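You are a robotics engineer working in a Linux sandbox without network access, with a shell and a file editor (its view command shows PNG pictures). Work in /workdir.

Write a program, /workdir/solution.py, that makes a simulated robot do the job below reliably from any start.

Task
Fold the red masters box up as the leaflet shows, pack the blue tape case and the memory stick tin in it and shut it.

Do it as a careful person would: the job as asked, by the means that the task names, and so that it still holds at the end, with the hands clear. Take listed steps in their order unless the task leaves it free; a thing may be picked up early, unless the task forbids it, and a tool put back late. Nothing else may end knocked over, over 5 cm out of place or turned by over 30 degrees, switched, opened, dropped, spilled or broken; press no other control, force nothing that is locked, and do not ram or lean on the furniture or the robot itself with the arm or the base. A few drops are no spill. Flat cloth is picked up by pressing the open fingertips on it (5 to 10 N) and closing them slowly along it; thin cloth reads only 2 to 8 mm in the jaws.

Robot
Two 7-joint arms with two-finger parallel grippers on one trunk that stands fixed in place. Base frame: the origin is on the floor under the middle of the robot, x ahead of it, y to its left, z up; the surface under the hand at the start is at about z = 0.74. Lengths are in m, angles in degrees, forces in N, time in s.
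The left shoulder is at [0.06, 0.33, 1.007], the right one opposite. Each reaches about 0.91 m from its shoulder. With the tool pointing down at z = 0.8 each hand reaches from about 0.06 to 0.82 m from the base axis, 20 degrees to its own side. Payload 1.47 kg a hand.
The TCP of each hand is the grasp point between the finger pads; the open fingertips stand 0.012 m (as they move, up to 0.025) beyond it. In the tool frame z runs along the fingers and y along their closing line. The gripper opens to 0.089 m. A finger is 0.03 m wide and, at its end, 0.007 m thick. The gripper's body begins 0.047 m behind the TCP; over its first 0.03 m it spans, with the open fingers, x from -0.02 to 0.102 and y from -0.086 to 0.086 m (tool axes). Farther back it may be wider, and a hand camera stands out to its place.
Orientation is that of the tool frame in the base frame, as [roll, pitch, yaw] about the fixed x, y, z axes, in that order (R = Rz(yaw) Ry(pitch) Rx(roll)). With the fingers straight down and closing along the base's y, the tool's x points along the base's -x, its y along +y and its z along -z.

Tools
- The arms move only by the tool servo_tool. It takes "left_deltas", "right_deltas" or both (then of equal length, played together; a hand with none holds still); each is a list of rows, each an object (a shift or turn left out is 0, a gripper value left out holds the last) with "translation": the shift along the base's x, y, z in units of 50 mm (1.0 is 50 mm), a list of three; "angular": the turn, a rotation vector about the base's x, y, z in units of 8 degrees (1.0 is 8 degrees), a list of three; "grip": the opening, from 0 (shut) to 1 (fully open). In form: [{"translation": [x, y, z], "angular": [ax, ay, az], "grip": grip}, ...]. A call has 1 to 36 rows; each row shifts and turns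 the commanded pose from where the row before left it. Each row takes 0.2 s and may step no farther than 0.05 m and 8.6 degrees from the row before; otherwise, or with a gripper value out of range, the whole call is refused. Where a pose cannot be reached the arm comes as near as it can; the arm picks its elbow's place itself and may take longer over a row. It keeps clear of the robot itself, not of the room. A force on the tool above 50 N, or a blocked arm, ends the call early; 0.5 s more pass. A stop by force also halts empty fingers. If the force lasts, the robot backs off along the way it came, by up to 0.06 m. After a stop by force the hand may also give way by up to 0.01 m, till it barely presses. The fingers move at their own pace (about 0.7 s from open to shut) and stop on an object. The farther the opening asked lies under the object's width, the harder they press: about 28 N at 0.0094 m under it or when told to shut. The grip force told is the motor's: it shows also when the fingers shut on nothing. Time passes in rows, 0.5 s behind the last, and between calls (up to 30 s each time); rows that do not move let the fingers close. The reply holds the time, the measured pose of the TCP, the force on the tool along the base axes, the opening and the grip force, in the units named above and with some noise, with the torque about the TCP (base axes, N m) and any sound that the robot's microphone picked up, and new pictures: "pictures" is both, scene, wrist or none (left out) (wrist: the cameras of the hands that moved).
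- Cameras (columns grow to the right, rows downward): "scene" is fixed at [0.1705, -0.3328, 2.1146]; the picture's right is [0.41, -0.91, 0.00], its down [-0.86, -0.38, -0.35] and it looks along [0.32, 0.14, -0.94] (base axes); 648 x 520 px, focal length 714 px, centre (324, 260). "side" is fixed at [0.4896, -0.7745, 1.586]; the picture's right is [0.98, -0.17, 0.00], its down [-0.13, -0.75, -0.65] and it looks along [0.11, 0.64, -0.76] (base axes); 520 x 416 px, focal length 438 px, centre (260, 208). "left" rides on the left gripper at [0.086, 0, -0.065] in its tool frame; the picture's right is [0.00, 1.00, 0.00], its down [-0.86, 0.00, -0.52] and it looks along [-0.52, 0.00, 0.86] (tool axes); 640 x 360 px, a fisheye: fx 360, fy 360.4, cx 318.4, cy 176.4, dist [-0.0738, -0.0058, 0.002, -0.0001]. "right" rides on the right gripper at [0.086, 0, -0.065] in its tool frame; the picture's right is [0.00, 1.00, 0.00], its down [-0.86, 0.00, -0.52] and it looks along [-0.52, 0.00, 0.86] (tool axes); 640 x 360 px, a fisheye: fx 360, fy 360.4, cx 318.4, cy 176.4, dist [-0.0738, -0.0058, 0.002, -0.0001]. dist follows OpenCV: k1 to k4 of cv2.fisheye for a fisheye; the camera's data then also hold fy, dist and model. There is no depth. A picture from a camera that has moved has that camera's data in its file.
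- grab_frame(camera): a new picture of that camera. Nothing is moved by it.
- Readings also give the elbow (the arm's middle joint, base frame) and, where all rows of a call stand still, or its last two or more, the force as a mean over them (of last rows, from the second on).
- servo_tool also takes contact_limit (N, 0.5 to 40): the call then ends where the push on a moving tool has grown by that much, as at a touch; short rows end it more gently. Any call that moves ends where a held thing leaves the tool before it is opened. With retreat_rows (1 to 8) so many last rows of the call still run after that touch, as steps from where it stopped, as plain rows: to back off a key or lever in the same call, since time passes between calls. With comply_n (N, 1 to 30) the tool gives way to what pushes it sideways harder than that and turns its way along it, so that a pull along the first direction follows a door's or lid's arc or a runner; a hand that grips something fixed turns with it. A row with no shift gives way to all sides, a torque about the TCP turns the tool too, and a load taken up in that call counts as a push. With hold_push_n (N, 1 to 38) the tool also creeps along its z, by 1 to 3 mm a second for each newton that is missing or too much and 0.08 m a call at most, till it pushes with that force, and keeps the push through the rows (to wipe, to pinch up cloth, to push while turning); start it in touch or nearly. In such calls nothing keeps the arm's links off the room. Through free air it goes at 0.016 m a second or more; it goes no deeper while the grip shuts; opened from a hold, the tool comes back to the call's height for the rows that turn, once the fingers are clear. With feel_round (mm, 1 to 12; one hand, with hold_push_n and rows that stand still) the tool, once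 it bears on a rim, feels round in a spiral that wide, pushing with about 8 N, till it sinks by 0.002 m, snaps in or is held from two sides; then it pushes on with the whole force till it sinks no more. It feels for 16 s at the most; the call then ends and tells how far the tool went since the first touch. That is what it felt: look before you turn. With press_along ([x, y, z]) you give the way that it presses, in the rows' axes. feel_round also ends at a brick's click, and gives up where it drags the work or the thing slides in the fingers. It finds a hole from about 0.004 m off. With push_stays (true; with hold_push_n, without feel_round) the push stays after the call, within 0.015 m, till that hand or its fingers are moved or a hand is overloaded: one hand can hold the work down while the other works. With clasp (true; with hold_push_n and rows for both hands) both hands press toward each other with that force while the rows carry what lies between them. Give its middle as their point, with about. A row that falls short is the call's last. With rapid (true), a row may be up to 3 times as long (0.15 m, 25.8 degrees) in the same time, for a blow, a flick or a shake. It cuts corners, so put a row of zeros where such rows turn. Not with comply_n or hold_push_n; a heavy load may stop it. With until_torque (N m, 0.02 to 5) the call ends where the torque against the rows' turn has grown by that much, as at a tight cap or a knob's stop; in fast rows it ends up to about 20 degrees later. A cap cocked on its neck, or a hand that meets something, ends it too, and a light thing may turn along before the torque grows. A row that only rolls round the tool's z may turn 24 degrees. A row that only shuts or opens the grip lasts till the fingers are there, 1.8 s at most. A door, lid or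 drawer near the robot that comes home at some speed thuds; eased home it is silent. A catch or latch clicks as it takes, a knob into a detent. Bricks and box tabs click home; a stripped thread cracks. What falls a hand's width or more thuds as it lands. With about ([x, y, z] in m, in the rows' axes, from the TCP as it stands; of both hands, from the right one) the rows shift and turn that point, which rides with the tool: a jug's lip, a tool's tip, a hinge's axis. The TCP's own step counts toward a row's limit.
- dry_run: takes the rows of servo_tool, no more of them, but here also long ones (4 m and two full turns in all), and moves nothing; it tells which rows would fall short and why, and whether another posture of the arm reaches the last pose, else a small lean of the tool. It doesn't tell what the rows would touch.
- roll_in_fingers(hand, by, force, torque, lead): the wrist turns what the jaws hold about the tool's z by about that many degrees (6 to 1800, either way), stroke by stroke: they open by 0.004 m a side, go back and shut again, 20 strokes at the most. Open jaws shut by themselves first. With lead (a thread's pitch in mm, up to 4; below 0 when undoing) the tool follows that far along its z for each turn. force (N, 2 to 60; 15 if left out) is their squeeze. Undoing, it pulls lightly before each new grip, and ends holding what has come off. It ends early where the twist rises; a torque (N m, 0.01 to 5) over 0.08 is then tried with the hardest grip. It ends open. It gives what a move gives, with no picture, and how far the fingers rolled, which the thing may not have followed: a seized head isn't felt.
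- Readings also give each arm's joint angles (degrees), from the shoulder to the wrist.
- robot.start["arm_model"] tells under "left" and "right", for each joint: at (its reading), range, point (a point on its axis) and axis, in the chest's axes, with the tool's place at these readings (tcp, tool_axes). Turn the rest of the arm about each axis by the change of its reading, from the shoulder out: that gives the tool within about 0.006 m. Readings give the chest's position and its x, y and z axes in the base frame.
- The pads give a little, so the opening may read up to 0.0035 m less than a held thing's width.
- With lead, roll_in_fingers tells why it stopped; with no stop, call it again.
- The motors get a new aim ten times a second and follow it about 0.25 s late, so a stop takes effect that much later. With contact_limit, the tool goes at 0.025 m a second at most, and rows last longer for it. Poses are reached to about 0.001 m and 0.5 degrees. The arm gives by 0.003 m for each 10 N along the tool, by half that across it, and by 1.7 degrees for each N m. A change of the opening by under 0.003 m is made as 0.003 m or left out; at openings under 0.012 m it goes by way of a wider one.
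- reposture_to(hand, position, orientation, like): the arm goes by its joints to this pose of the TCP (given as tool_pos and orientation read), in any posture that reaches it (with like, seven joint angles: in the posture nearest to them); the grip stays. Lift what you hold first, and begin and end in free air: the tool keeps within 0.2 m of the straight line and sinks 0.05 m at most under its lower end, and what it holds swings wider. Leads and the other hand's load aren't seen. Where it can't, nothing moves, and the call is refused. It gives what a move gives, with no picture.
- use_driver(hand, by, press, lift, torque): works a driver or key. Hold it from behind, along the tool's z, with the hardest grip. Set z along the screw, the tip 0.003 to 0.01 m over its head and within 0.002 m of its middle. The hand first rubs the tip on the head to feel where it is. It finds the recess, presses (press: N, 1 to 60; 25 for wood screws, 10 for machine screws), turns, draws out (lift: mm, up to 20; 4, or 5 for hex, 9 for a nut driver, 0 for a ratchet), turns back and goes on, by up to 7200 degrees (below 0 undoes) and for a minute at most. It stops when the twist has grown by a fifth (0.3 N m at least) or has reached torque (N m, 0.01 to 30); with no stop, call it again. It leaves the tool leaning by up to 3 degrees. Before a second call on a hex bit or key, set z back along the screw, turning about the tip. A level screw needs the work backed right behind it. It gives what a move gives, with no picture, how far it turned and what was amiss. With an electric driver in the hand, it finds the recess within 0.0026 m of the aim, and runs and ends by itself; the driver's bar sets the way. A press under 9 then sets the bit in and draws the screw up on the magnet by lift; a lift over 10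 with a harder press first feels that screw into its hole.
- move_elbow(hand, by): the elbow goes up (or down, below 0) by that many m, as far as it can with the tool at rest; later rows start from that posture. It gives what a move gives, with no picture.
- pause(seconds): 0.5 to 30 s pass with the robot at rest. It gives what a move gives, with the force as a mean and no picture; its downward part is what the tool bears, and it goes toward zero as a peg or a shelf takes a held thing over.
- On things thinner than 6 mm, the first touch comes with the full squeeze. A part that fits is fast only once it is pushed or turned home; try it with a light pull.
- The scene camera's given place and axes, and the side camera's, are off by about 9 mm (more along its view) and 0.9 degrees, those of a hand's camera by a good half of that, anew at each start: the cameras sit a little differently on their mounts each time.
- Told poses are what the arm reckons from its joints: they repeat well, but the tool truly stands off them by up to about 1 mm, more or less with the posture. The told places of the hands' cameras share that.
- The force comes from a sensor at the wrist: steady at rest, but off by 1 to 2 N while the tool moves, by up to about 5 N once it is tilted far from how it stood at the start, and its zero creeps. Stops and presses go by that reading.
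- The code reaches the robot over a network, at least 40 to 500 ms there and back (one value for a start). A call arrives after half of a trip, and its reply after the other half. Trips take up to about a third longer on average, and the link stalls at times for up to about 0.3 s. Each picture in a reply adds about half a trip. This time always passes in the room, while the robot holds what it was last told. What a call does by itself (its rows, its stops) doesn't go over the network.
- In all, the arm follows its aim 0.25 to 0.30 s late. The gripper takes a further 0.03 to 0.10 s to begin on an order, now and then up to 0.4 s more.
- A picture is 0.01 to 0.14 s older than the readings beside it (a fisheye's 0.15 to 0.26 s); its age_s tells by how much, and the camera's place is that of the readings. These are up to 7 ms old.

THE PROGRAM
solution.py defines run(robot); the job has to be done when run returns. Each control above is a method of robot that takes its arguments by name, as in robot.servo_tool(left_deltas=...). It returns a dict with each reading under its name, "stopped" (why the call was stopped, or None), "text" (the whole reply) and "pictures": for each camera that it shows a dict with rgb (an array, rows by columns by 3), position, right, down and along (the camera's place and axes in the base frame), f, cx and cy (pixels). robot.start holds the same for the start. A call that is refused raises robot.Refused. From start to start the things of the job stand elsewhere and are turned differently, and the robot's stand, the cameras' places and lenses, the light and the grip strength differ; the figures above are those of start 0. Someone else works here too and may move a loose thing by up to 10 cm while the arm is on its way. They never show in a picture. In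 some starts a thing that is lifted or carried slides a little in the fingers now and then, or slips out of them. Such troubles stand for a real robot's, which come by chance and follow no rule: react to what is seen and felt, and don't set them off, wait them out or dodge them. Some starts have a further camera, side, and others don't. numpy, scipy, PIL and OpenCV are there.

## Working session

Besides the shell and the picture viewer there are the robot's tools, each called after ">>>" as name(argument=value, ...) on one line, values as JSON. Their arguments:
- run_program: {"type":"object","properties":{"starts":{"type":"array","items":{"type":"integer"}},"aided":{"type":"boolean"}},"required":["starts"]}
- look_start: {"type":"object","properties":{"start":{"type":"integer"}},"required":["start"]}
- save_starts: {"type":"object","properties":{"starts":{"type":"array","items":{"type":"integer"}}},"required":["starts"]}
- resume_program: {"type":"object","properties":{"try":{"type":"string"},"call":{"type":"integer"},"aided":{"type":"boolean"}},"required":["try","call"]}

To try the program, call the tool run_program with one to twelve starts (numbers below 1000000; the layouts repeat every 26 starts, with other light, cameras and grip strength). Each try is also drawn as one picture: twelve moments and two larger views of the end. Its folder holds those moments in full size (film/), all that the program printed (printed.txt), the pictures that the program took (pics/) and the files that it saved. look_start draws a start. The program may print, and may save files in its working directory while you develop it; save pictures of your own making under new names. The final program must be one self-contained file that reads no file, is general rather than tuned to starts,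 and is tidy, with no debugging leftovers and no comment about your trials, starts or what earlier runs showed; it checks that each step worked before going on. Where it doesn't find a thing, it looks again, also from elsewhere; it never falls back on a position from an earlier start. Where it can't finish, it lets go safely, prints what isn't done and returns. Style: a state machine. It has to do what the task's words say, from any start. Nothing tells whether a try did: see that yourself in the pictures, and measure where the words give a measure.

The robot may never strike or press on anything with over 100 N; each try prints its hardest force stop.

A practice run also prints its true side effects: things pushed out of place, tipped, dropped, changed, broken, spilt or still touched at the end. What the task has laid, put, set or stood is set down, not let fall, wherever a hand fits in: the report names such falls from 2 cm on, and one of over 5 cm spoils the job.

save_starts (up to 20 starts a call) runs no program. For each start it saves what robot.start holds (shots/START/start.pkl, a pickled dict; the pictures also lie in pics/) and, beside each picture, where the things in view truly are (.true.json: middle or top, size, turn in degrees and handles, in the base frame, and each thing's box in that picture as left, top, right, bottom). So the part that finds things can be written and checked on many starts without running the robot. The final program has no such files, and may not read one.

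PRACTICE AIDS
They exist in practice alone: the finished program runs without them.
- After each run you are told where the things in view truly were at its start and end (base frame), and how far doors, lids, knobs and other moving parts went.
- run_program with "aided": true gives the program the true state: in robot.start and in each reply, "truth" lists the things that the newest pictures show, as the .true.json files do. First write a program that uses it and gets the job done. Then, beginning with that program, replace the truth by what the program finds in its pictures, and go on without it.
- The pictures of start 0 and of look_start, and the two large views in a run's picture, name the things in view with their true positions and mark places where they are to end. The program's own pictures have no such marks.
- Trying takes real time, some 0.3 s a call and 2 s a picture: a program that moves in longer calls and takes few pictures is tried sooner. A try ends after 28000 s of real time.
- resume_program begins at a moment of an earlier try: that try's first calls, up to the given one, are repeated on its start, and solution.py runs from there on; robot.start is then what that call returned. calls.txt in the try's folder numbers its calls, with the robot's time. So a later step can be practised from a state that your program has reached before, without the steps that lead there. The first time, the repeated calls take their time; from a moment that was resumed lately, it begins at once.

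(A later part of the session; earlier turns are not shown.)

View /workdir/runs/096_start123/film.png

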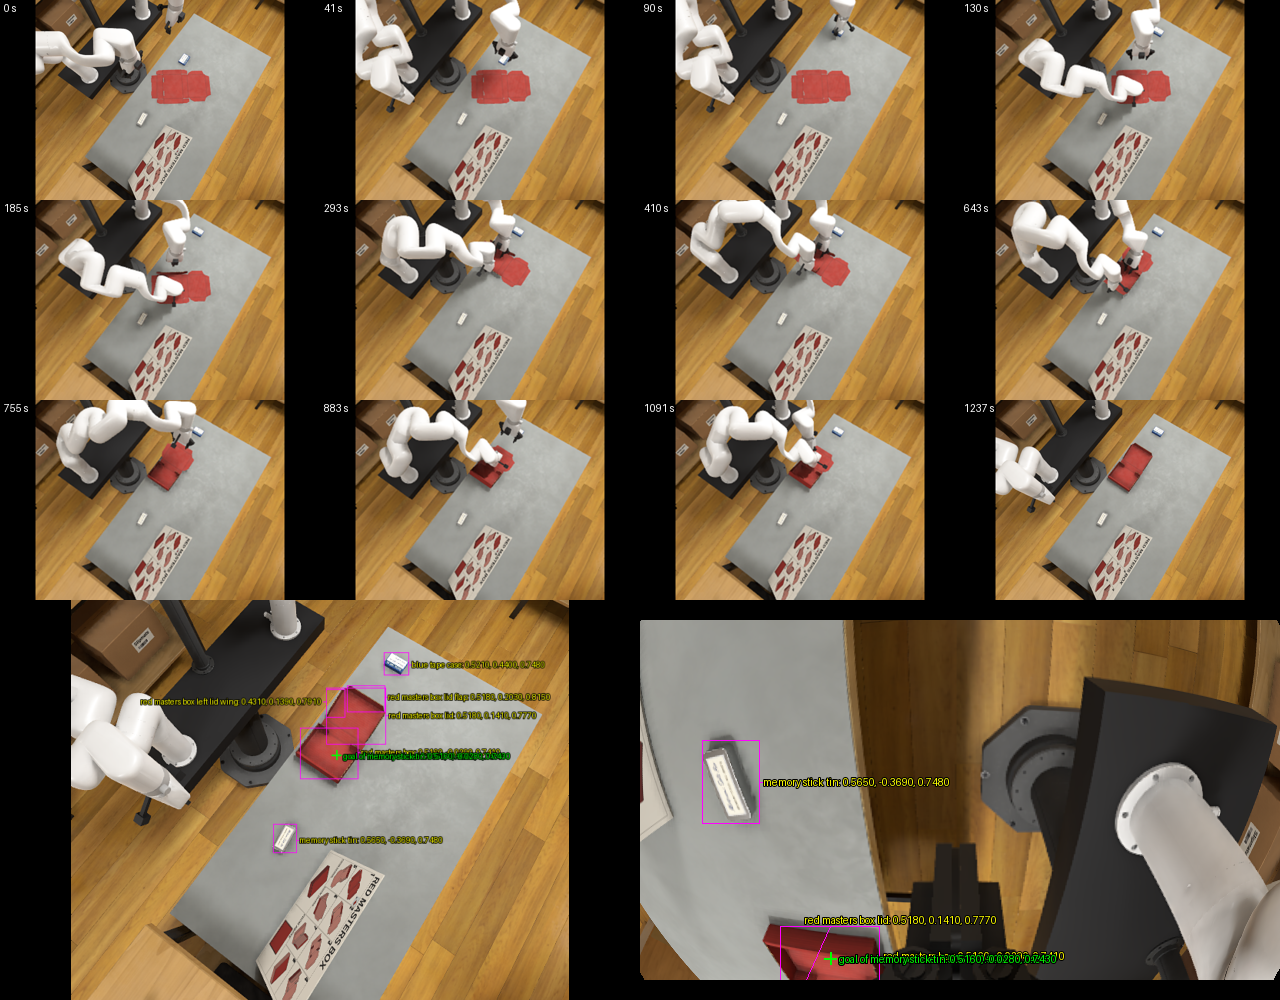

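```bash
cd /workdir; cat src/1_base.py
```

```text
"""Fold the masters box, pack the tape case and the tin in it, and shut it.

Lengths are in mm, angles in degrees and forces in N; z = 0 is the table top.
The box frame has its origin in the middle of the box's floor, x toward the lid
and y toward its left side.
"""
import re
from collections import namedtuple

import cv2
import numpy as np
from scipy.optimize import least_squares
from scipy.spatial.transform import Rotation

TABLE_HEIGHT = 740.0
FULL_OPENING = 88.9


class StepFailed(Exception):
    """A step did not have its effect; it may be tried again."""


def sin(angle):
    return np.sin(np.radians(angle))


def cos(angle):
    return np.cos(np.radians(angle))


def wrap(angle, middle=0.0):
    return (angle - middle + 180) % 360 - 180 + middle


def either_way(angle, wanted):
    """This direction or the opposite one, whichever is nearer to the wanted one."""
    return angle + 180 * round((wanted - angle) / 180)


def turn_z(angle):
    return Rotation.from_euler('z', angle, degrees=True)


def to_mm(position):
    return np.array(position) * 1000 - [0, 0, TABLE_HEIGHT]


def to_metres(point):
    return list((point + [0, 0, TABLE_HEIGHT]) / 1000)


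class Frame:
    """A place and a heading on the table."""

    def __init__(self, x=0.0, y=0.0, yaw=0.0):
        self.x, self.y, self.yaw = x, y, yaw
        self.origin = np.array([x, y, 0.0])
        self.turn = turn_z(yaw)
        self.matrix = self.turn.as_matrix()

    def to_world(self, points):
        return np.asarray(points, float) @ self.matrix.T + self.origin

    def to_local(self, points):
        return (np.asarray(points, float) - self.origin) @ self.matrix

    def distance(self, other):
        return np.hypot(self.x - other.x, self.y - other.y)

    def near(self, other, distance, angle):
        return self.distance(other) < distance and abs(wrap(self.yaw - other.yaw)) < angle


WORLD = Frame()
```

```bash
cd /workdir; cat src/5_folding.py
```

```text
# ---------------------------------------------------------------- folding moves, in the box's frame

def lift_edge(hand, box, hinge, out, length, azimuth):
    """Raise a panel that lies flat: push a pad against its free edge, and follow the edge upward."""
    push = 15

    def pad(distance, z):
        return corner([*(hinge + out * distance), z], out * 20, azimuth, out * 7, 40)

    def height():
        return hand.measured(box)[2] - pad(0, 0)[2]

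    distance, z = length + 12, -1.5
    hand.lower(box, pad(distance, 4))
    free = hand.force(box)
    for advance in [9] + [4] * 9:
        hand.move(box, pad(distance, z), step=3, still=2)
        force = hand.force(box) - free
        z = max(-6, z + np.clip((force[2] - 5) * 0.4, -1.5, 1.5))
        if force[:2] @ out > push - 1.5:
            break
        distance -= advance if advance > 4 else min(advance, push - force[:2] @ out)
    else:
        raise StepFailed('the pad found no edge to push')
    ground, reached = height(), 0
    z += 0.4 * np.clip(force[2], 0, 5)
    for angle in (7, 15, 24, 34, 45, 56):
        felt = (hand.force(box) - free)[:2] @ out
        if felt < 4:
            break
        z += max(0, length * sin(angle) - height() + ground)
        distance -= np.clip(push * cos(angle) - felt + 1, -2, 6) + length * (cos(reached) - cos(angle))
        reached = angle
        hand.move(box, pad(distance, z), step=3, still=2)
    hand.move(box, [pad(length + 6, length * 0.7), pad(length + 10, 45)], step=15)
    if reached < 34:
        raise StepFailed('the edge slipped off the pad')


def overfold(hand, box, hinge, out, length, azimuth, top):
    """Push a raised panel over to the angle top with the shut fingers, and hold it till its crease has set."""
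    half = abs(out @ [cos(azimuth), sin(azimuth)]) * 8 + 7

    def finger(distance, z):
        return tip(*(hinge + out * (distance + half)), z, azimuth)

    def behind(angle, radius=length - 7):
        return finger(radius * cos(angle) + 1.5 * sin(angle), 1.5 + radius * sin(angle) - 1.5 * cos(angle))

    hand.lower(box, finger(length + 6, 4))
    hand.move(box, [finger(length - 4, 4), finger(length * cos(45) - 4, 8), finger(length * cos(65) - 3, 16)], step=4)
    height = behind(top, length)[2]
    end = finger(length * cos(top) - 6, height)
    hand.move(box, [behind(angle) for angle in np.linspace(90, top - 15, 5)] + [end], step=6, still=4)
    for _ in range(3):
        short = hand.measured(box)[2] - height
        if short < 0.5:
            break
        end[2] -= short
        hand.move(box, end, still=3)
    hand.wait(3)
    hand.move(box, [changed(end, length + 8), finger(10, 70)], step=6)


def fold_ear(hand, box, side, end, top):
    """Sweep an ear of a standing side inward to the angle top, well past square."""
    def behind(angle, z=None):
        along = np.array([end * cos(angle), -side * sin(angle)])
        normal = np.array([end * sin(angle), side * cos(angle)])
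        place = [end * EAR_HINGE, side * 93] + 28 * along + (1.5 + np.abs(normal) @ [7, 15]) * normal
        return tip(*place, z or np.interp(angle, [60, 110, 130], [6, 14, 7]), 90 * side)

    hand.lower(box, behind(-55))
    hand.move(box, [behind(angle) for angle in np.linspace(-45, top, 20)], still=12)
    hand.move(box, [behind(angle) for angle in np.linspace(top - 20, 65, 4)] + [behind(60, 70)])


def square_side(hand, box, side):
    """Nudge a side inward till its ears stand on the floor."""
    hand.lower(box, tip(0, side * 122, 30, 90 * side))
    hand.move(box, tip(0, side * 103, 30, 90 * side), step=2, contact_limit=4)
    hand.move(box, [tip(0, side * 122, 32, 90 * side), tip(0, side * 130, 70, 90 * side)])


def strip_point(folds, distance, offset=1.5):
    """A point (x, z) on the outer face of the inner wall, for the three fold angles of the front strip."""
    point, angle = np.array([FRONT_HINGE, 1.5]), 0
    for fold, length in zip(folds, (WALL, WALL_TOP, distance)):
        angle += fold
        point = point + length * np.array([-cos(angle), sin(angle)])
    return point + offset * np.array([-sin(angle), -cos(angle)])


def raise_front(hand, box):
    """Raise the flat front strip. One finger lifts its edge a little by friction, the other gets under it."""
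    def fingers(x, z, drop=0, twist=0, lean=0):
        return corner([x - 25 * abs(sin(twist)), 0, z - drop * 22 / 51], (15, 0), -twist,
                      (lean, -np.degrees(np.arcsin(drop / 51))), 44)

    def under(angle):
        if angle > 70:
            x, z = strip_point((angle, 0, 0), 17)
            return fingers(x + 4, z, lean=-20)
        lean, depth = np.interp(angle, [10, 30], [0, 20]), np.interp(angle, [10, 50], [8, 18])
        x, z = strip_point((angle, 0, 0), INNER_WALL + 0.6)
        return fingers(x + depth * sin(lean) + np.interp(angle, [10, 30], [6, 4]), z - depth * cos(lean), lean=-lean)

    hand.lower(box, fingers(-160, 4, twist=5))
    free = hand.force(box)
    hand.move(box, fingers(-160, -2, twist=5), step=2, still=2)
    ground, x = hand.measured(box)[2] - 0.3, -149
    for _ in range(5):
        hand.move(box, fingers(x, ground, twist=5), step=3, still=2)
        missing = 8 + (hand.force(box) - free)[0]
        if missing < 1.5:
            break
        x += min(4, missing)
    else:
        raise StepFailed('the finger found no edge to push')
    hand.move(box, fingers(x + 1, ground + 15, 11, 5), step=3, still=1)
    hand.move(box, [fingers(x + 1, ground + 15, 11, twist) for twist in (2.5, 0, -2.5, -5)], still=1)
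    hand.move(box, [fingers(x + 1, ground + 5, 0, -5), fingers(x + 1, ground + 5)], step=5, still=1)
    hand.move(box, [under(angle) for angle in (15, 20, 25, 30, 40, 50, 60, 70, 80, 90)], step=6, still=3)
    hand.move(box, [under(angle) for angle in (70, 50, 35)] + [fingers(-165, 45)], step=15)


def crease_wall_top(hand, box):
    """Pinch the raised strip just above its first crease, and bend it there by bringing the front wall down.
    Gives the box's frame as the fingers felt it."""
    def on_strip(front, lean):
        x, z = strip_point((front, 90 + lean - front, 0), 3.2 - WALL_TOP, 0)
        return tip(x, 0, z, -90, (lean, 0))

    upright = widened(on_strip(90, 0), 60)
    hand.lower(box, upright - [42, 0, 0, 0, 0, 0, 0])
    hand.move(box, upright, step=8, still=2)
    hand.take(0, CARD)
    hand.move(box, [on_strip(front, min(27, 90 - front)) for front in np.linspace(80, 6, 9)], step=5)
    hand.wait(4)
    x, _, z = hand.measured(box)[:3] - 3.2 * np.array([sin(27), 0, cos(27)])
    shift = np.clip(x + np.sqrt(max(0, WALL ** 2 - (z - 1.5) ** 2)) - FRONT_HINGE, -4, 4)
    hand.move(box, [on_strip(front, 27) for front in range(20, 71, 10)], step=5, still=4)
    hand.release()
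    hand.move(box, hand.aimed(box) + [20, 0, 45, 0, 0, 0, 0], step=10)
    return Frame(*box.to_world([shift, 0, 0])[:2], box.yaw)


def roll_inner_wall(hand, box):
    """With one pad outside the front wall, draw the inner wall down and against it with the other."""
    def pad(x, z, lean, width=None):
        width = width or (x + 78) / cos(lean)
        return corner([x, 0, z], (width / 2, 0), -90, (lean, 0), width)

    arc = [pad(FRONT_HINGE - 6 + 58 * sin(angle), 58 * cos(angle), -27, 40) for angle in range(-50, 31, 10)]
    hand.travel(box, arc[0], 95)
    hand.move(box, arc, step=5, still=1)
    for z, lean in ((41, -20), (32, -15), (22, -8), (12, 0), (4, 0)):
        hand.move(box, pad(-48, z, lean), step=3, still=2)
    for z in (6, 11, 16, 21):
        hand.move(box, tip(-68, 0, z, -90), step=2.5, still=4)
        if hand.opening() < 10.5:
            break
    thickness = hand.opening()
    hand.grip(44)
    hand.rise(75)
    if not 5 < thickness < 12:
        raise StepFailed('the inner wall did not come down')


def press_tabs_home(hand, box):
    """Press on the front wall's top; over each tab as well, if they have not both clicked."""
    for y in (0, 50, -50):
        hand.travel(box, tip(-66, y, 52, -90), 60)
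        hand.move(box, tip(-66, y, 20, -90), step=2, contact_limit=8)
        hand.press(30)
        hand.rise(70)
        if hand.clicks >= 2:
            return


def crease_back_wall(hand, box):
    """With the front wall in the fingers, tip the tray up about the back wall's crease and down again."""
    x, y, z, azimuth = hand.aimed(box)[:4]
    path = [corner([BACK_HINGE + (1.5 - z) * -sin(angle), y, 1.5 + (z - 1.5) * cos(angle)], (BACK_HINGE - x, 0),
                   azimuth, (angle, 0)) for angle in range(0, 61, 5)]
    try:
        hand.move(box, path, step=15, still=5)
    finally:
        hand.move(box, [pose for pose in path[::-1] if pose[4] < hand.aimed(box)[4] + 3], step=15, still=1)


def flatten_lid(hand, box, back):
    """Press the lid on the table and keep it there."""
    def on_lid(angle):
        return corner([BACK_HINGE + 88 * cos(angle), 0, 5 + 88 * sin(angle)], (-7, 0), -90, (-28, 0))

    hand.travel(box, on_lid(back + 15))
    hand.move(box, [on_lid(angle) for angle in np.linspace(back + 15, 0, 6)], step=6, still=2)
    hand.press(35, give=0)


def lid_point(back, lid, distance):
    """A point (x, z) on the lid's outer face."""
    angle = back + lid
    return np.array([BACK_HINGE + WALL * cos(back) + distance * cos(angle) + 1.5 * sin(angle),
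                     1.5 + WALL * sin(back) + distance * sin(angle) - 1.5 * cos(angle)])


def raise_lid(pusher, holder, box):
    """Swing the lid up and half way over, while the holder keeps the front wall on the table."""
    def finger(point):
        return corner([point[0], 0, point[1]], (-15, 0), 0, (15, 0))

    under_edge = [lid_point(angle, 0, 134.4) - 25 * np.array([sin(15), cos(15)]) for angle in range(15, 76, 5)]
    path = under_edge + [lid_point(89, angle, 110) for angle in (0, 10, 20, 30, 40)]
    pusher.park(190)
    holder.lower(box, tip(-75, 0, 47, 180, (-20, 0)))
    holder.press(15, give=0)
    if holder.measured(box)[2] < RIM - 9:
        raise StepFailed('the front wall is not under the fingers')
    pusher.lower(box, finger(path[0] + [20, -3]))
    pusher.move(box, [finger(point) for point in path], step=10)


def tuck_lid(pusher, guide, box):
    """The pusher's open fingers bring the lid down and back the box, while the guide pushes the flap in."""
    lean, width, backing = 25, 58, BACK_HINGE + 3

    def cupped(lid):
        x = backing - width * cos(lean)
        z = RIM + (BACK_HINGE - x) * cos(lid + 1) / sin(lid + 1)
        return corner([x, 0, z], (-width / 2, 0), -90, (lean, 0), width)

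    def lower_lid(lid):
        goal = cupped(lid)
        pose = changed(pusher.aimed(box), goal[2] + pusher.aimed(box)[2] - pusher.measured(box)[2])
        for _ in range(4):
            pusher.move(box, pose, step=3, still=2)
            short = pusher.measured(box)[2] - goal[2]
            if short < 0.8:
                return
            if pusher.force(box)[2] > 22:
                break
            pose[2] -= min(5, 1.3 * short)
        raise StepFailed('the lid jams')

    def ramp(x, z=45):
        return corner([x, 0, z], (15, 0), 180, (-6, 0))

    x, z = lid_point(90, 40, 80)
    above_lid = changed(cupped(42), cupped(42)[2] + 3)
    pusher.move(box, [corner([x, 0, z], (-7, 0), -90, (lean, 0)), above_lid], step=5, still=2)
    guide.fly(box, [tip(-78, 0, 50, 180, (-20, 0)), tip(-108, 0, 52, 180, (-15, 0))], step=5)
    guide.fly(box, ramp(-90), step=10)
    guide.holding = False
    lower_lid(71)
    x = -54
    for _ in range(4):
        guide.move(box, ramp(x), step=4, still=2)
        pusher.reading = guide.reading
        short = ramp(-57)[0] - guide.measured(box)[0] + pusher.measured(box)[0] - cupped(71)[0]
        if short < 1:
            break
        x += min(6, 1.3 * short)
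    lower_lid(80)
    guide.move(box, [ramp(-75), ramp(-130, 80)], step=6)
    lower_lid(87.5)
    pusher.wait(2)
    pusher.move(box, [pusher.aimed(box) + [3, 0, 12, 0, 0, 0, 0], pusher.aimed(box) + [10, 0, 50, 0, 0, 0, 0]], step=5)
```

```bash
cd /workdir; cat src/6_job.py
```

```text
# ---------------------------------------------------------------- the job

SIDES_PLACE, LID_PLACE = Frame(500, 140, 0), Frame(510, -30, 90)
TAPE_ASIDE, TIN_ASIDE = Frame(520, 440, 0), Frame(500, -330, 90)
TABLE = Frame(510, 0)
LOW, OVER_RIM = 17, RIM + 6
FRONT_EAR_AIM, BACK_EAR_AIM = 80, 86  # a back ear that stands out farther wedges the rising back wall
EAR_OPEN = -15  # folding a side over bends its ears back
EAR_SET = 0.552  # the share of its sweep that an ear keeps
LID_PANELS = (('wing', 1), ('wing', -1), 'flap')

Fold = namedtuple('Fold', 'hinge out length top least')
FOLDS = {'flap': Fold(np.array([FLAP_HINGE, 0]), np.array([1, 0]), FLAP, 130, 62),
         **{('wing', s): Fold(np.array([190, s * WING_HINGE]), np.array([0, s]), WING, 160, 85) for s in (1, -1)},
         **{('side', s): Fold(np.array([0, s * SIDE_HINGE]), np.array([0, s]), WALL, 148, 81) for s in (1, -1)}}


def side_stages(side):
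    return [{('side', side): angle, ('ear', side, 1): ear, ('ear', side, -1): ear}
            for angle, ear in ((0, 0), (28, 0), (60, 0), (87, EAR_OPEN))]


def front_stage(front, top, inner, sides):
    return {'front': front, 'wall top': top, 'inner': inner, ('side', 1): sides, ('side', -1): sides}


FRONT_STAGES = [front_stage(*angles) for angles in ((0, 0, 0, 85), (22, 0, 0, 85), (44, 1, 1, 82), (33, 57, 0, 81),
                                                    (52, 60, 45, 86), (89, 87, 92, 89))]
AJAR, SHUT = {'back': 52, 'lid': 55}, {'back': 88, 'lid': 94}
LID_STAGES = [{'back': back, 'lid': lid} for back, lid in ((20, 0), (50, 25), (85, 55), (88, 75))] + [AJAR, SHUT]


class Job:
    """What is known of the things, and one method for each state. A state looks, and answers True
    if its goal is met. If not, it acts, and is then entered again."""

    def __init__(self, robot):
        self.robot = robot
        self.left, self.right = Hand(robot, 'left'), Hand(robot, 'right')
        self.hands = {1: self.left, -1: self.right}
        self.fixed_cameras = [name for name in ('scene', 'side') if name in robot.start['pictures']]
        self.mounts = {name: np.zeros(6) for name in ('left', 'right', 'scene', 'side')}
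        self.tape = Item('tape case', (80, 57, 16), blue=True)
        self.tin = Item('tin', (94, 44, 17), blue=False, label=(79, 32.5))
        self.box, self.angles = None, dict.fromkeys(BOX.panels, 0)
        self.pressed = set()

    # looking

    def view(self, camera):
        return View(self.robot.grab_frame(camera=camera)['pictures'][camera], self.mounts[camera])

    def view_from(self, hand, frame, x, y, z, azimuth):
        hand.travel(frame, tip(*hand.nearest_in_reach(frame, x, y), z, azimuth, width=FULL_OPENING))
        return self.view(hand.name)

    def find_box(self):
        """Search the whole table for the box."""
        self.let_go()
        yaws = self.box.yaw + np.arange(-70, 71, 5) if self.box else range(-180, 180, 5)
        for camera in self.fixed_cameras:
            view = self.view(camera)
            frame = search_box(view, self.angles, yaws)
            if frame:
                frame, _, count, _ = fit_box([view], frame, self.angles)
                if count > 60:
                    self.box = frame
                    return
        raise StepFailed('the box is not to be seen')

    def fit(self, view, loose=(), stages=(), least=0.7, reaches=(14, 7, 4, 3)):
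        """Fit the box to a view. From each list of stages (fold angles) the one that fits best is taken."""
        frame, angles = self.box, self.angles
        for options in stages or [[{}]]:
            fits = [fit_box([view], frame, {**angles, **option}, loose, reaches=reaches) for option in options]
            frame, angles, count, share = max(fits, key=lambda fit: fit[3])
        if count < 40 or share < least:
            raise StepFailed('the box does not look as expected')
        self.box, self.angles = frame, angles

    def overview(self, hand):
        """A view along the box from the end that is nearer to the robot, with the other hand out of the way."""
        self.hands[-hand.side].park()
        if cos(self.box.yaw) < -0.5:
            return self.view_from(hand, self.box, 90, 0, 190, 0)
        return self.view_from(hand, self.box, -50, 0, 190, 180)

    def measure_box(self, hand, loose=(), stages=(), least=0.7):
        """Measure the box, and search for it anew if it has been moved."""
        try:
            self.fit(self.overview(hand), loose, stages, least)
        except StepFailed:
            self.find_box()
            self.fit(self.overview(hand), loose, stages, least, reaches=(40, 20, 10, 5, 3))

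    def guesses(self, item):
        if item.frame:
            yield item.frame
        self.let_go()
        for camera in self.fixed_cameras:
            yield from search_item(self.view(camera), item, TABLE, 230, 560)[:2]
        yield from (Frame(490, y) for y in (400, 270, 140, 10, -120, -250, -380))

    def find_item(self, item):
        """Look where the item was, then where the fixed cameras show its like, then all along the table."""
        other = (self.tin if item is self.tape else self.tape).frame
        for guess in self.guesses(item):
            hand = self.hands[1 if guess.y > 0 else -1]
            self.hands[-hand.side].park()
            view = self.view_from(hand, WORLD, min(guess.x, 560), guess.y + 15 * hand.side, 150, 90 * hand.side)
            for place in search_item(view, item, Frame(guess.x, guess.y), 200, 160):
                if other is None or place.distance(other) > 40:
                    item.frame = place
                    return hand
        raise StepFailed(f'the {item.name} is not to be seen')

    # handling the items

    def floor_under(self, frame):
        x, y, _ = np.abs(self.box.to_local(frame.origin))
        return CARD * (x < BACK_HINGE and y < SIDE_HINGE)

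    def pick(self, hand, item):
        """Grip the item across its width, looking at it again from just above."""
        for _ in range(5):
            floor = self.floor_under(item.frame)
            azimuth = either_way(item.frame.yaw, 50 * hand.side)
            pose = tip(item.frame.x, item.frame.y, 3 + floor, azimuth, width=item.width)
            width = item.width + (14 if floor else 28)
            hand.travel(WORLD, changed(pose, 55, width))
            frame, sharpness = fit_item(self.view(hand.name), item, item.frame)
            if sharpness < FAIR:
                hand = self.find_item(item)
                continue
            still, item.frame = frame.distance(item.frame) < 6, frame
            if still:
                pose[:2] = frame.x, frame.y
                hand.lower(WORLD, widened(pose, width))
                hand.take(item.width - 7, item.width - 1)
                return hand
        raise StepFailed(f'the {item.name} does not lie still')

    def carry(self, hand, item, stations):
        """Take the item through the stations (frame, height), set it down at the last one and let go."""
        start = hand.aimed(WORLD)
        ground = start[2] - self.floor_under(item.frame)
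        path = [tip(frame.x, frame.y, ground + height, either_way(frame.yaw, 50 * hand.side), width=hand.width)
                for frame, height in stations]
        try:
            hand.move(WORLD, changed(start, path[0][2]), step=12)
            hand.move(WORLD, path, step=25)
            hand.check_load()
        finally:
            item.frame = Frame(*hand.measured(WORLD)[[0, 1, 3]])
        hand.set_down()

    def put_aside(self, hand, item, goal):
        self.carry(self.pick(hand, item), item, [(goal, LOW)])

    def is_packed(self, item):
        x, y, _ = self.box.to_local(item.corners()).T
        return -54 < x.min() and x.max() < 69 and np.abs(y).max() < 83

    def pack(self, item, y):
        """Lay the item in the tray at y. From beyond the lid it goes round the lid's far side."""
        def at(x, y, yaw):
            return Frame(*self.box.to_world([x, y, 0])[:2], self.box.yaw + yaw)

        self.bring_box(self.right, LID_PLACE, ['back'])
        hand = self.find_item(item)
        place = self.box.to_local(item.frame.origin)
        if self.is_packed(item) and abs(place[1] - y) < 9:
            return True
        stations = [(at(8, y, 0), OVER_RIM)]
        if place[0] > 130:
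            stations[:0] = [(at(min(place[0], 370), -155, -90), LOW), (at(110, -155, -90), LOW),
                            (at(100, -155, -90), OVER_RIM)]
        self.carry(self.pick(hand, item), item, stations)

    # handling the box

    def check_held_box(self, worker, viewpoint, stages=()):
        """Measure the box again, now that the other hand presses it on the table."""
        expected = self.box
        self.fit(self.view_from(worker, self.box, *viewpoint), stages=stages, least=0.5)
        if not self.box.near(expected, 12, 4):
            raise StepFailed('the box has moved')

    def hold_for_side(self, worker, side):
        holder = self.hands[-worker.side]
        holder.lower(self.box, tip(0, -40 * side, 11, -90 * side, (0, -16 * side), 50))
        holder.press(35, give=0.33, brace=self.box.turn.apply([0, 6.5 * side, 0]))
        self.check_held_box(worker, (30, 130 * side, 170, 90 * side))

    def pinch(self, hand, pose, thickness):
        hand.lower(self.box, widened(pose, 36))
        hand.take(0, thickness)

    def bring_box(self, hand, goal, loose=(), stages=()):
        """Measure the box and, if it is not at the goal, slide it there by a standing side."""
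        for _ in range(4):
            self.measure_box(hand, loose, stages)
            if self.box.near(goal, 15, 6):
                return
            side = 1 if self.angles['side', 1] > 70 else -1
            self.box = start = Frame(self.box.x, self.box.y, wrap(self.box.yaw, 120))
            reversed_ = bool(start.yaw - goal.yaw > 100)
            self.right.park()
            self.pinch(self.left, tip(0, side * 92, 14, -180 * reversed_), CARD)
            grip = self.left.aimed(start)
            try:
                self.left.slide_with(start, [Frame(500, 80, start.yaw), Frame(500, 80, 0)] * reversed_ + [goal])
            finally:
                x, y, _, azimuth = self.left.aimed(WORLD)[:4]
                yaw = wrap(azimuth - grip[3])
                self.box = Frame(*Frame(x, y, yaw).to_world(-grip[:3])[:2], yaw)
            self.left.release()
        raise StepFailed('the box does not follow the hand')

    def is_folded(self, name):
        """Card springs back. A panel that falls just short is folded once more, and may then stay a little short."""
        return self.angles[name] > FOLDS[name].least - 5 * (name in self.pressed)

    def fold_panel(self, hand, box, name, lifting_azimuth, pushing_azimuth):
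        hinge, out, length, top, least = FOLDS[name]
        if self.angles[name] < 17:
            lift_edge(hand, box, hinge, out, length, lifting_azimuth)
        elif self.angles[name] > least - 12:
            self.pressed.add(name)
            top += 6
        overfold(hand, box, hinge, out, length, pushing_azimuth, top)
        self.angles[name] = least

    def fold_side(self, worker, side, place=None):
        holder, name = self.hands[-worker.side], ('side', side)
        if place:
            self.bring_box(holder, place, [name], [side_stages(side)])
        else:
            self.measure_box(holder, [name], [side_stages(side)])
        if self.is_folded(name):
            return True
        self.hold_for_side(worker, side)
        self.fold_panel(worker, self.box, name, either_way(self.box.yaw, 0) - self.box.yaw, 90 * side)

    def fold_ears(self, side):
        """Card springs back, so each ear is swept far past its aim; farther still, if it fell short before."""
        worker = self.hands[side]
        aims = {('ear', side, -1): FRONT_EAR_AIM, ('ear', side, 1): BACK_EAR_AIM}
        stages = [[{ear: EAR_OPEN}, {ear: aim}] for ear, aim in aims.items()]
        self.bring_box(worker, SIDES_PLACE, [('side', side)], stages)
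        view = self.view_from(worker, self.box, 0, 40 * side, 150, 90 * side)
        self.fit(view, [('side', side)], stages, 0.6)
        self.angles.update({ear: ear_angle(view, self.box, self.angles, ear) or EAR_OPEN for ear in aims})
        short = {ear: aim - self.angles[ear] for ear, aim in aims.items() if self.angles[ear] < aim - 5}
        if not short and ('ears', side) in self.pressed:
            return True
        worker.park()
        self.hold_for_side(worker, side)
        for ear in short:
            extra = min(7, short[ear]) if self.angles[ear] > 0 else 0
            fold_ear(worker, self.box, *ear[1:], (aims[ear] + extra) / EAR_SET)
            self.angles[ear] = aims[ear]
        square_side(worker, self.box, side)
        self.pressed.add(('ears', side))

    # the states

    def survey(self):
        """Find the blank, and learn from its outline how the hands' cameras sit on their mounts."""
        for hand in self.hands.values():
            hand.reposture(hand.parking)
            hand.fly(WORLD, hand.parking)
            self.mounts[hand.name][:] = 0
        self.box = None
        self.find_box()
        middle, views = Frame(*self.box.to_world([60, 0, 0])[:2]), []
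        for hand in (self.right, self.left):
            for x, y, azimuth in ((-50, 110, 90), (-160, 20, 185), (-110, -30, 250))[:2 + (hand is self.left)]:
                views.append(self.view_from(hand, middle, x, y * hand.side, 200, azimuth * hand.side))
            hand.park()
        self.box = fit_box(views, self.box, self.angles, reaches=(40, 20, 10))[0]
        self.box, _, count, share = fit_box(views, self.box, self.angles, calibrate=True)
        return count > 400 and share > 0.7

    def clear_tape_away(self):
        hand = self.find_item(self.tape)
        if self.tape.frame.distance(TAPE_ASIDE) < 25:
            return True
        self.put_aside(hand, self.tape, TAPE_ASIDE)

    def clear_tin_away(self):
        hand = self.find_item(self.tin)
        if self.tin.corners()[:, 1].max() < -255:
            return True
        self.put_aside(hand, self.tin, TIN_ASIDE)

    def fold_first_side(self):
        return self.fold_side(self.left, 1 if cos(self.box.yaw) > 0 else -1)

    def fold_right_side(self):
        return self.is_folded(('side', -1)) or self.fold_side(self.right, -1, SIDES_PLACE)

    def fold_left_side(self):
        return self.is_folded(('side', 1)) or self.fold_side(self.left, 1, SIDES_PLACE)

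    def fold_right_ears(self):
        return self.fold_ears(-1)

    def fold_left_ears(self):
        return self.fold_ears(1)

    def fold_front(self):
        holder, worker, viewpoint = self.left, self.right, (-130, 0, 150, 180)
        self.bring_box(holder, LID_PLACE, stages=[FRONT_STAGES])
        if self.angles['inner'] > 80 and 'tabs' in self.pressed:
            return True
        holder.lower(self.box, tip(45, 0, 12, 0, (28, 0), 30))
        holder.press(35)
        self.check_held_box(worker, viewpoint, [FRONT_STAGES])
        if self.angles['front'] < 15:
            raise_front(worker, self.box)
            self.fit(self.view_from(worker, self.box, *viewpoint), ['front'], [FRONT_STAGES[:3]], 0.5)
            if self.angles['front'] < 15:
                raise StepFailed('the front wall has not risen')
        if self.angles['wall top'] < 30:
            self.box = crease_wall_top(worker, self.box)
        if self.angles['inner'] < 80:
            roll_inner_wall(worker, self.box)
        press_tabs_home(worker, self.box)
        self.pressed.add('tabs')

    def fold_back_wall(self):
        self.bring_box(self.right, LID_PLACE, ['back'], [[{'back': 0}, {'back': 20}]])
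        if self.angles['back'] > 14:
            return True
        self.pinch(self.right, tip(-68, 30, 18, -90), 8.5)
        crease_back_wall(self.right, self.box)
        self.right.release()

    def fold_wings_and_flap(self):
        holder, worker = self.right, self.left
        stages = [[{name: angle} for angle in (0, 27, 60, 85)] for name in LID_PANELS]
        self.bring_box(holder, LID_PLACE, ['back'], stages)
        self.fit(self.view_from(holder, self.box, 185, 0, 190, 180), ['back', *LID_PANELS], stages)
        panels = [name for name in LID_PANELS if not self.is_folded(name)]
        if not panels:
            return True
        flatten_lid(holder, self.box, self.angles['back'])
        view = self.view_from(worker, self.box, 260, 0, 170, 0)
        box, _, _, share = fit_box([view], self.box, {**self.angles, 'floor': self.angles['back']}, ['floor', 'back'])
        if share < 0.5 or not box.near(self.box, 15, 4):
            raise StepFailed('the box has moved')
        for name in panels:
            beyond_lid = tip(300, FOLDS[name].out[1] * 110, 70, 0)
            worker.travel(box, beyond_lid, 70)
            self.fold_panel(worker, box, name, -90 if name == 'flap' else 0, 0)
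            worker.travel(box, beyond_lid, 70)
        worker.park()
        holder.rise()

    def pack_tape(self):
        return self.pack(self.tape, 36)

    def pack_tin(self):
        return self.pack(self.tin, -40)

    def shut_lid(self):
        self.measure_box(self.right, ['back', 'lid'], [LID_STAGES], least=0.6)
        if 'lid' in self.pressed:
            self.right.park()
            view = self.view_from(self.left, self.box, 0, 60, 190, 90)
            frame, angles, _, share = fit_box([view], self.box, {**self.angles, **SHUT})
            if share > 0.6 and stray_red(view, frame, angles) < 0.015:
                return True
        self.pressed.add('lid')
        self.angles.update(AJAR)
        raise_lid(self.left, self.right, self.box)
        tuck_lid(self.left, self.right, self.box)

    def let_go(self, height=110):
        """Set down what is held and take both hands away, the one that holds the box down last."""
        for hand in sorted(self.hands.values(), key=lambda hand: hand.holding):
            try:
                hand.set_down()
                hand.park(height)
            except (StepFailed, self.robot.Refused) as trouble:
                print(f'letting go: {trouble}')


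STATES = ('survey', 'clear_tape_away', 'clear_tin_away', 'fold_first_side', 'fold_right_side', 'fold_left_side',
          'fold_right_ears', 'fold_left_ears', 'fold_front', 'fold_back_wall', 'fold_wings_and_flap',
          'pack_tape', 'pack_tin', 'shut_lid')
MOST_VISITS = 6


def run(robot):
    job, state, visits = Job(robot), 0, 0
    while state < len(STATES) and visits < MOST_VISITS:
        try:
            done = getattr(job, STATES[state])()
        except (StepFailed, robot.Refused) as trouble:
            print(f'{STATES[state]}: {trouble}')
            job.let_go(190)
            done = False
        state, visits = (state + 1, 0) if done else (state, visits + 1)
    job.let_go(190)
    if state < len(STATES):
        print('Not done:', ', '.join(STATES[state:]).replace('_', ' '))
    else:
        print('The box is folded, packed and shut.')
```

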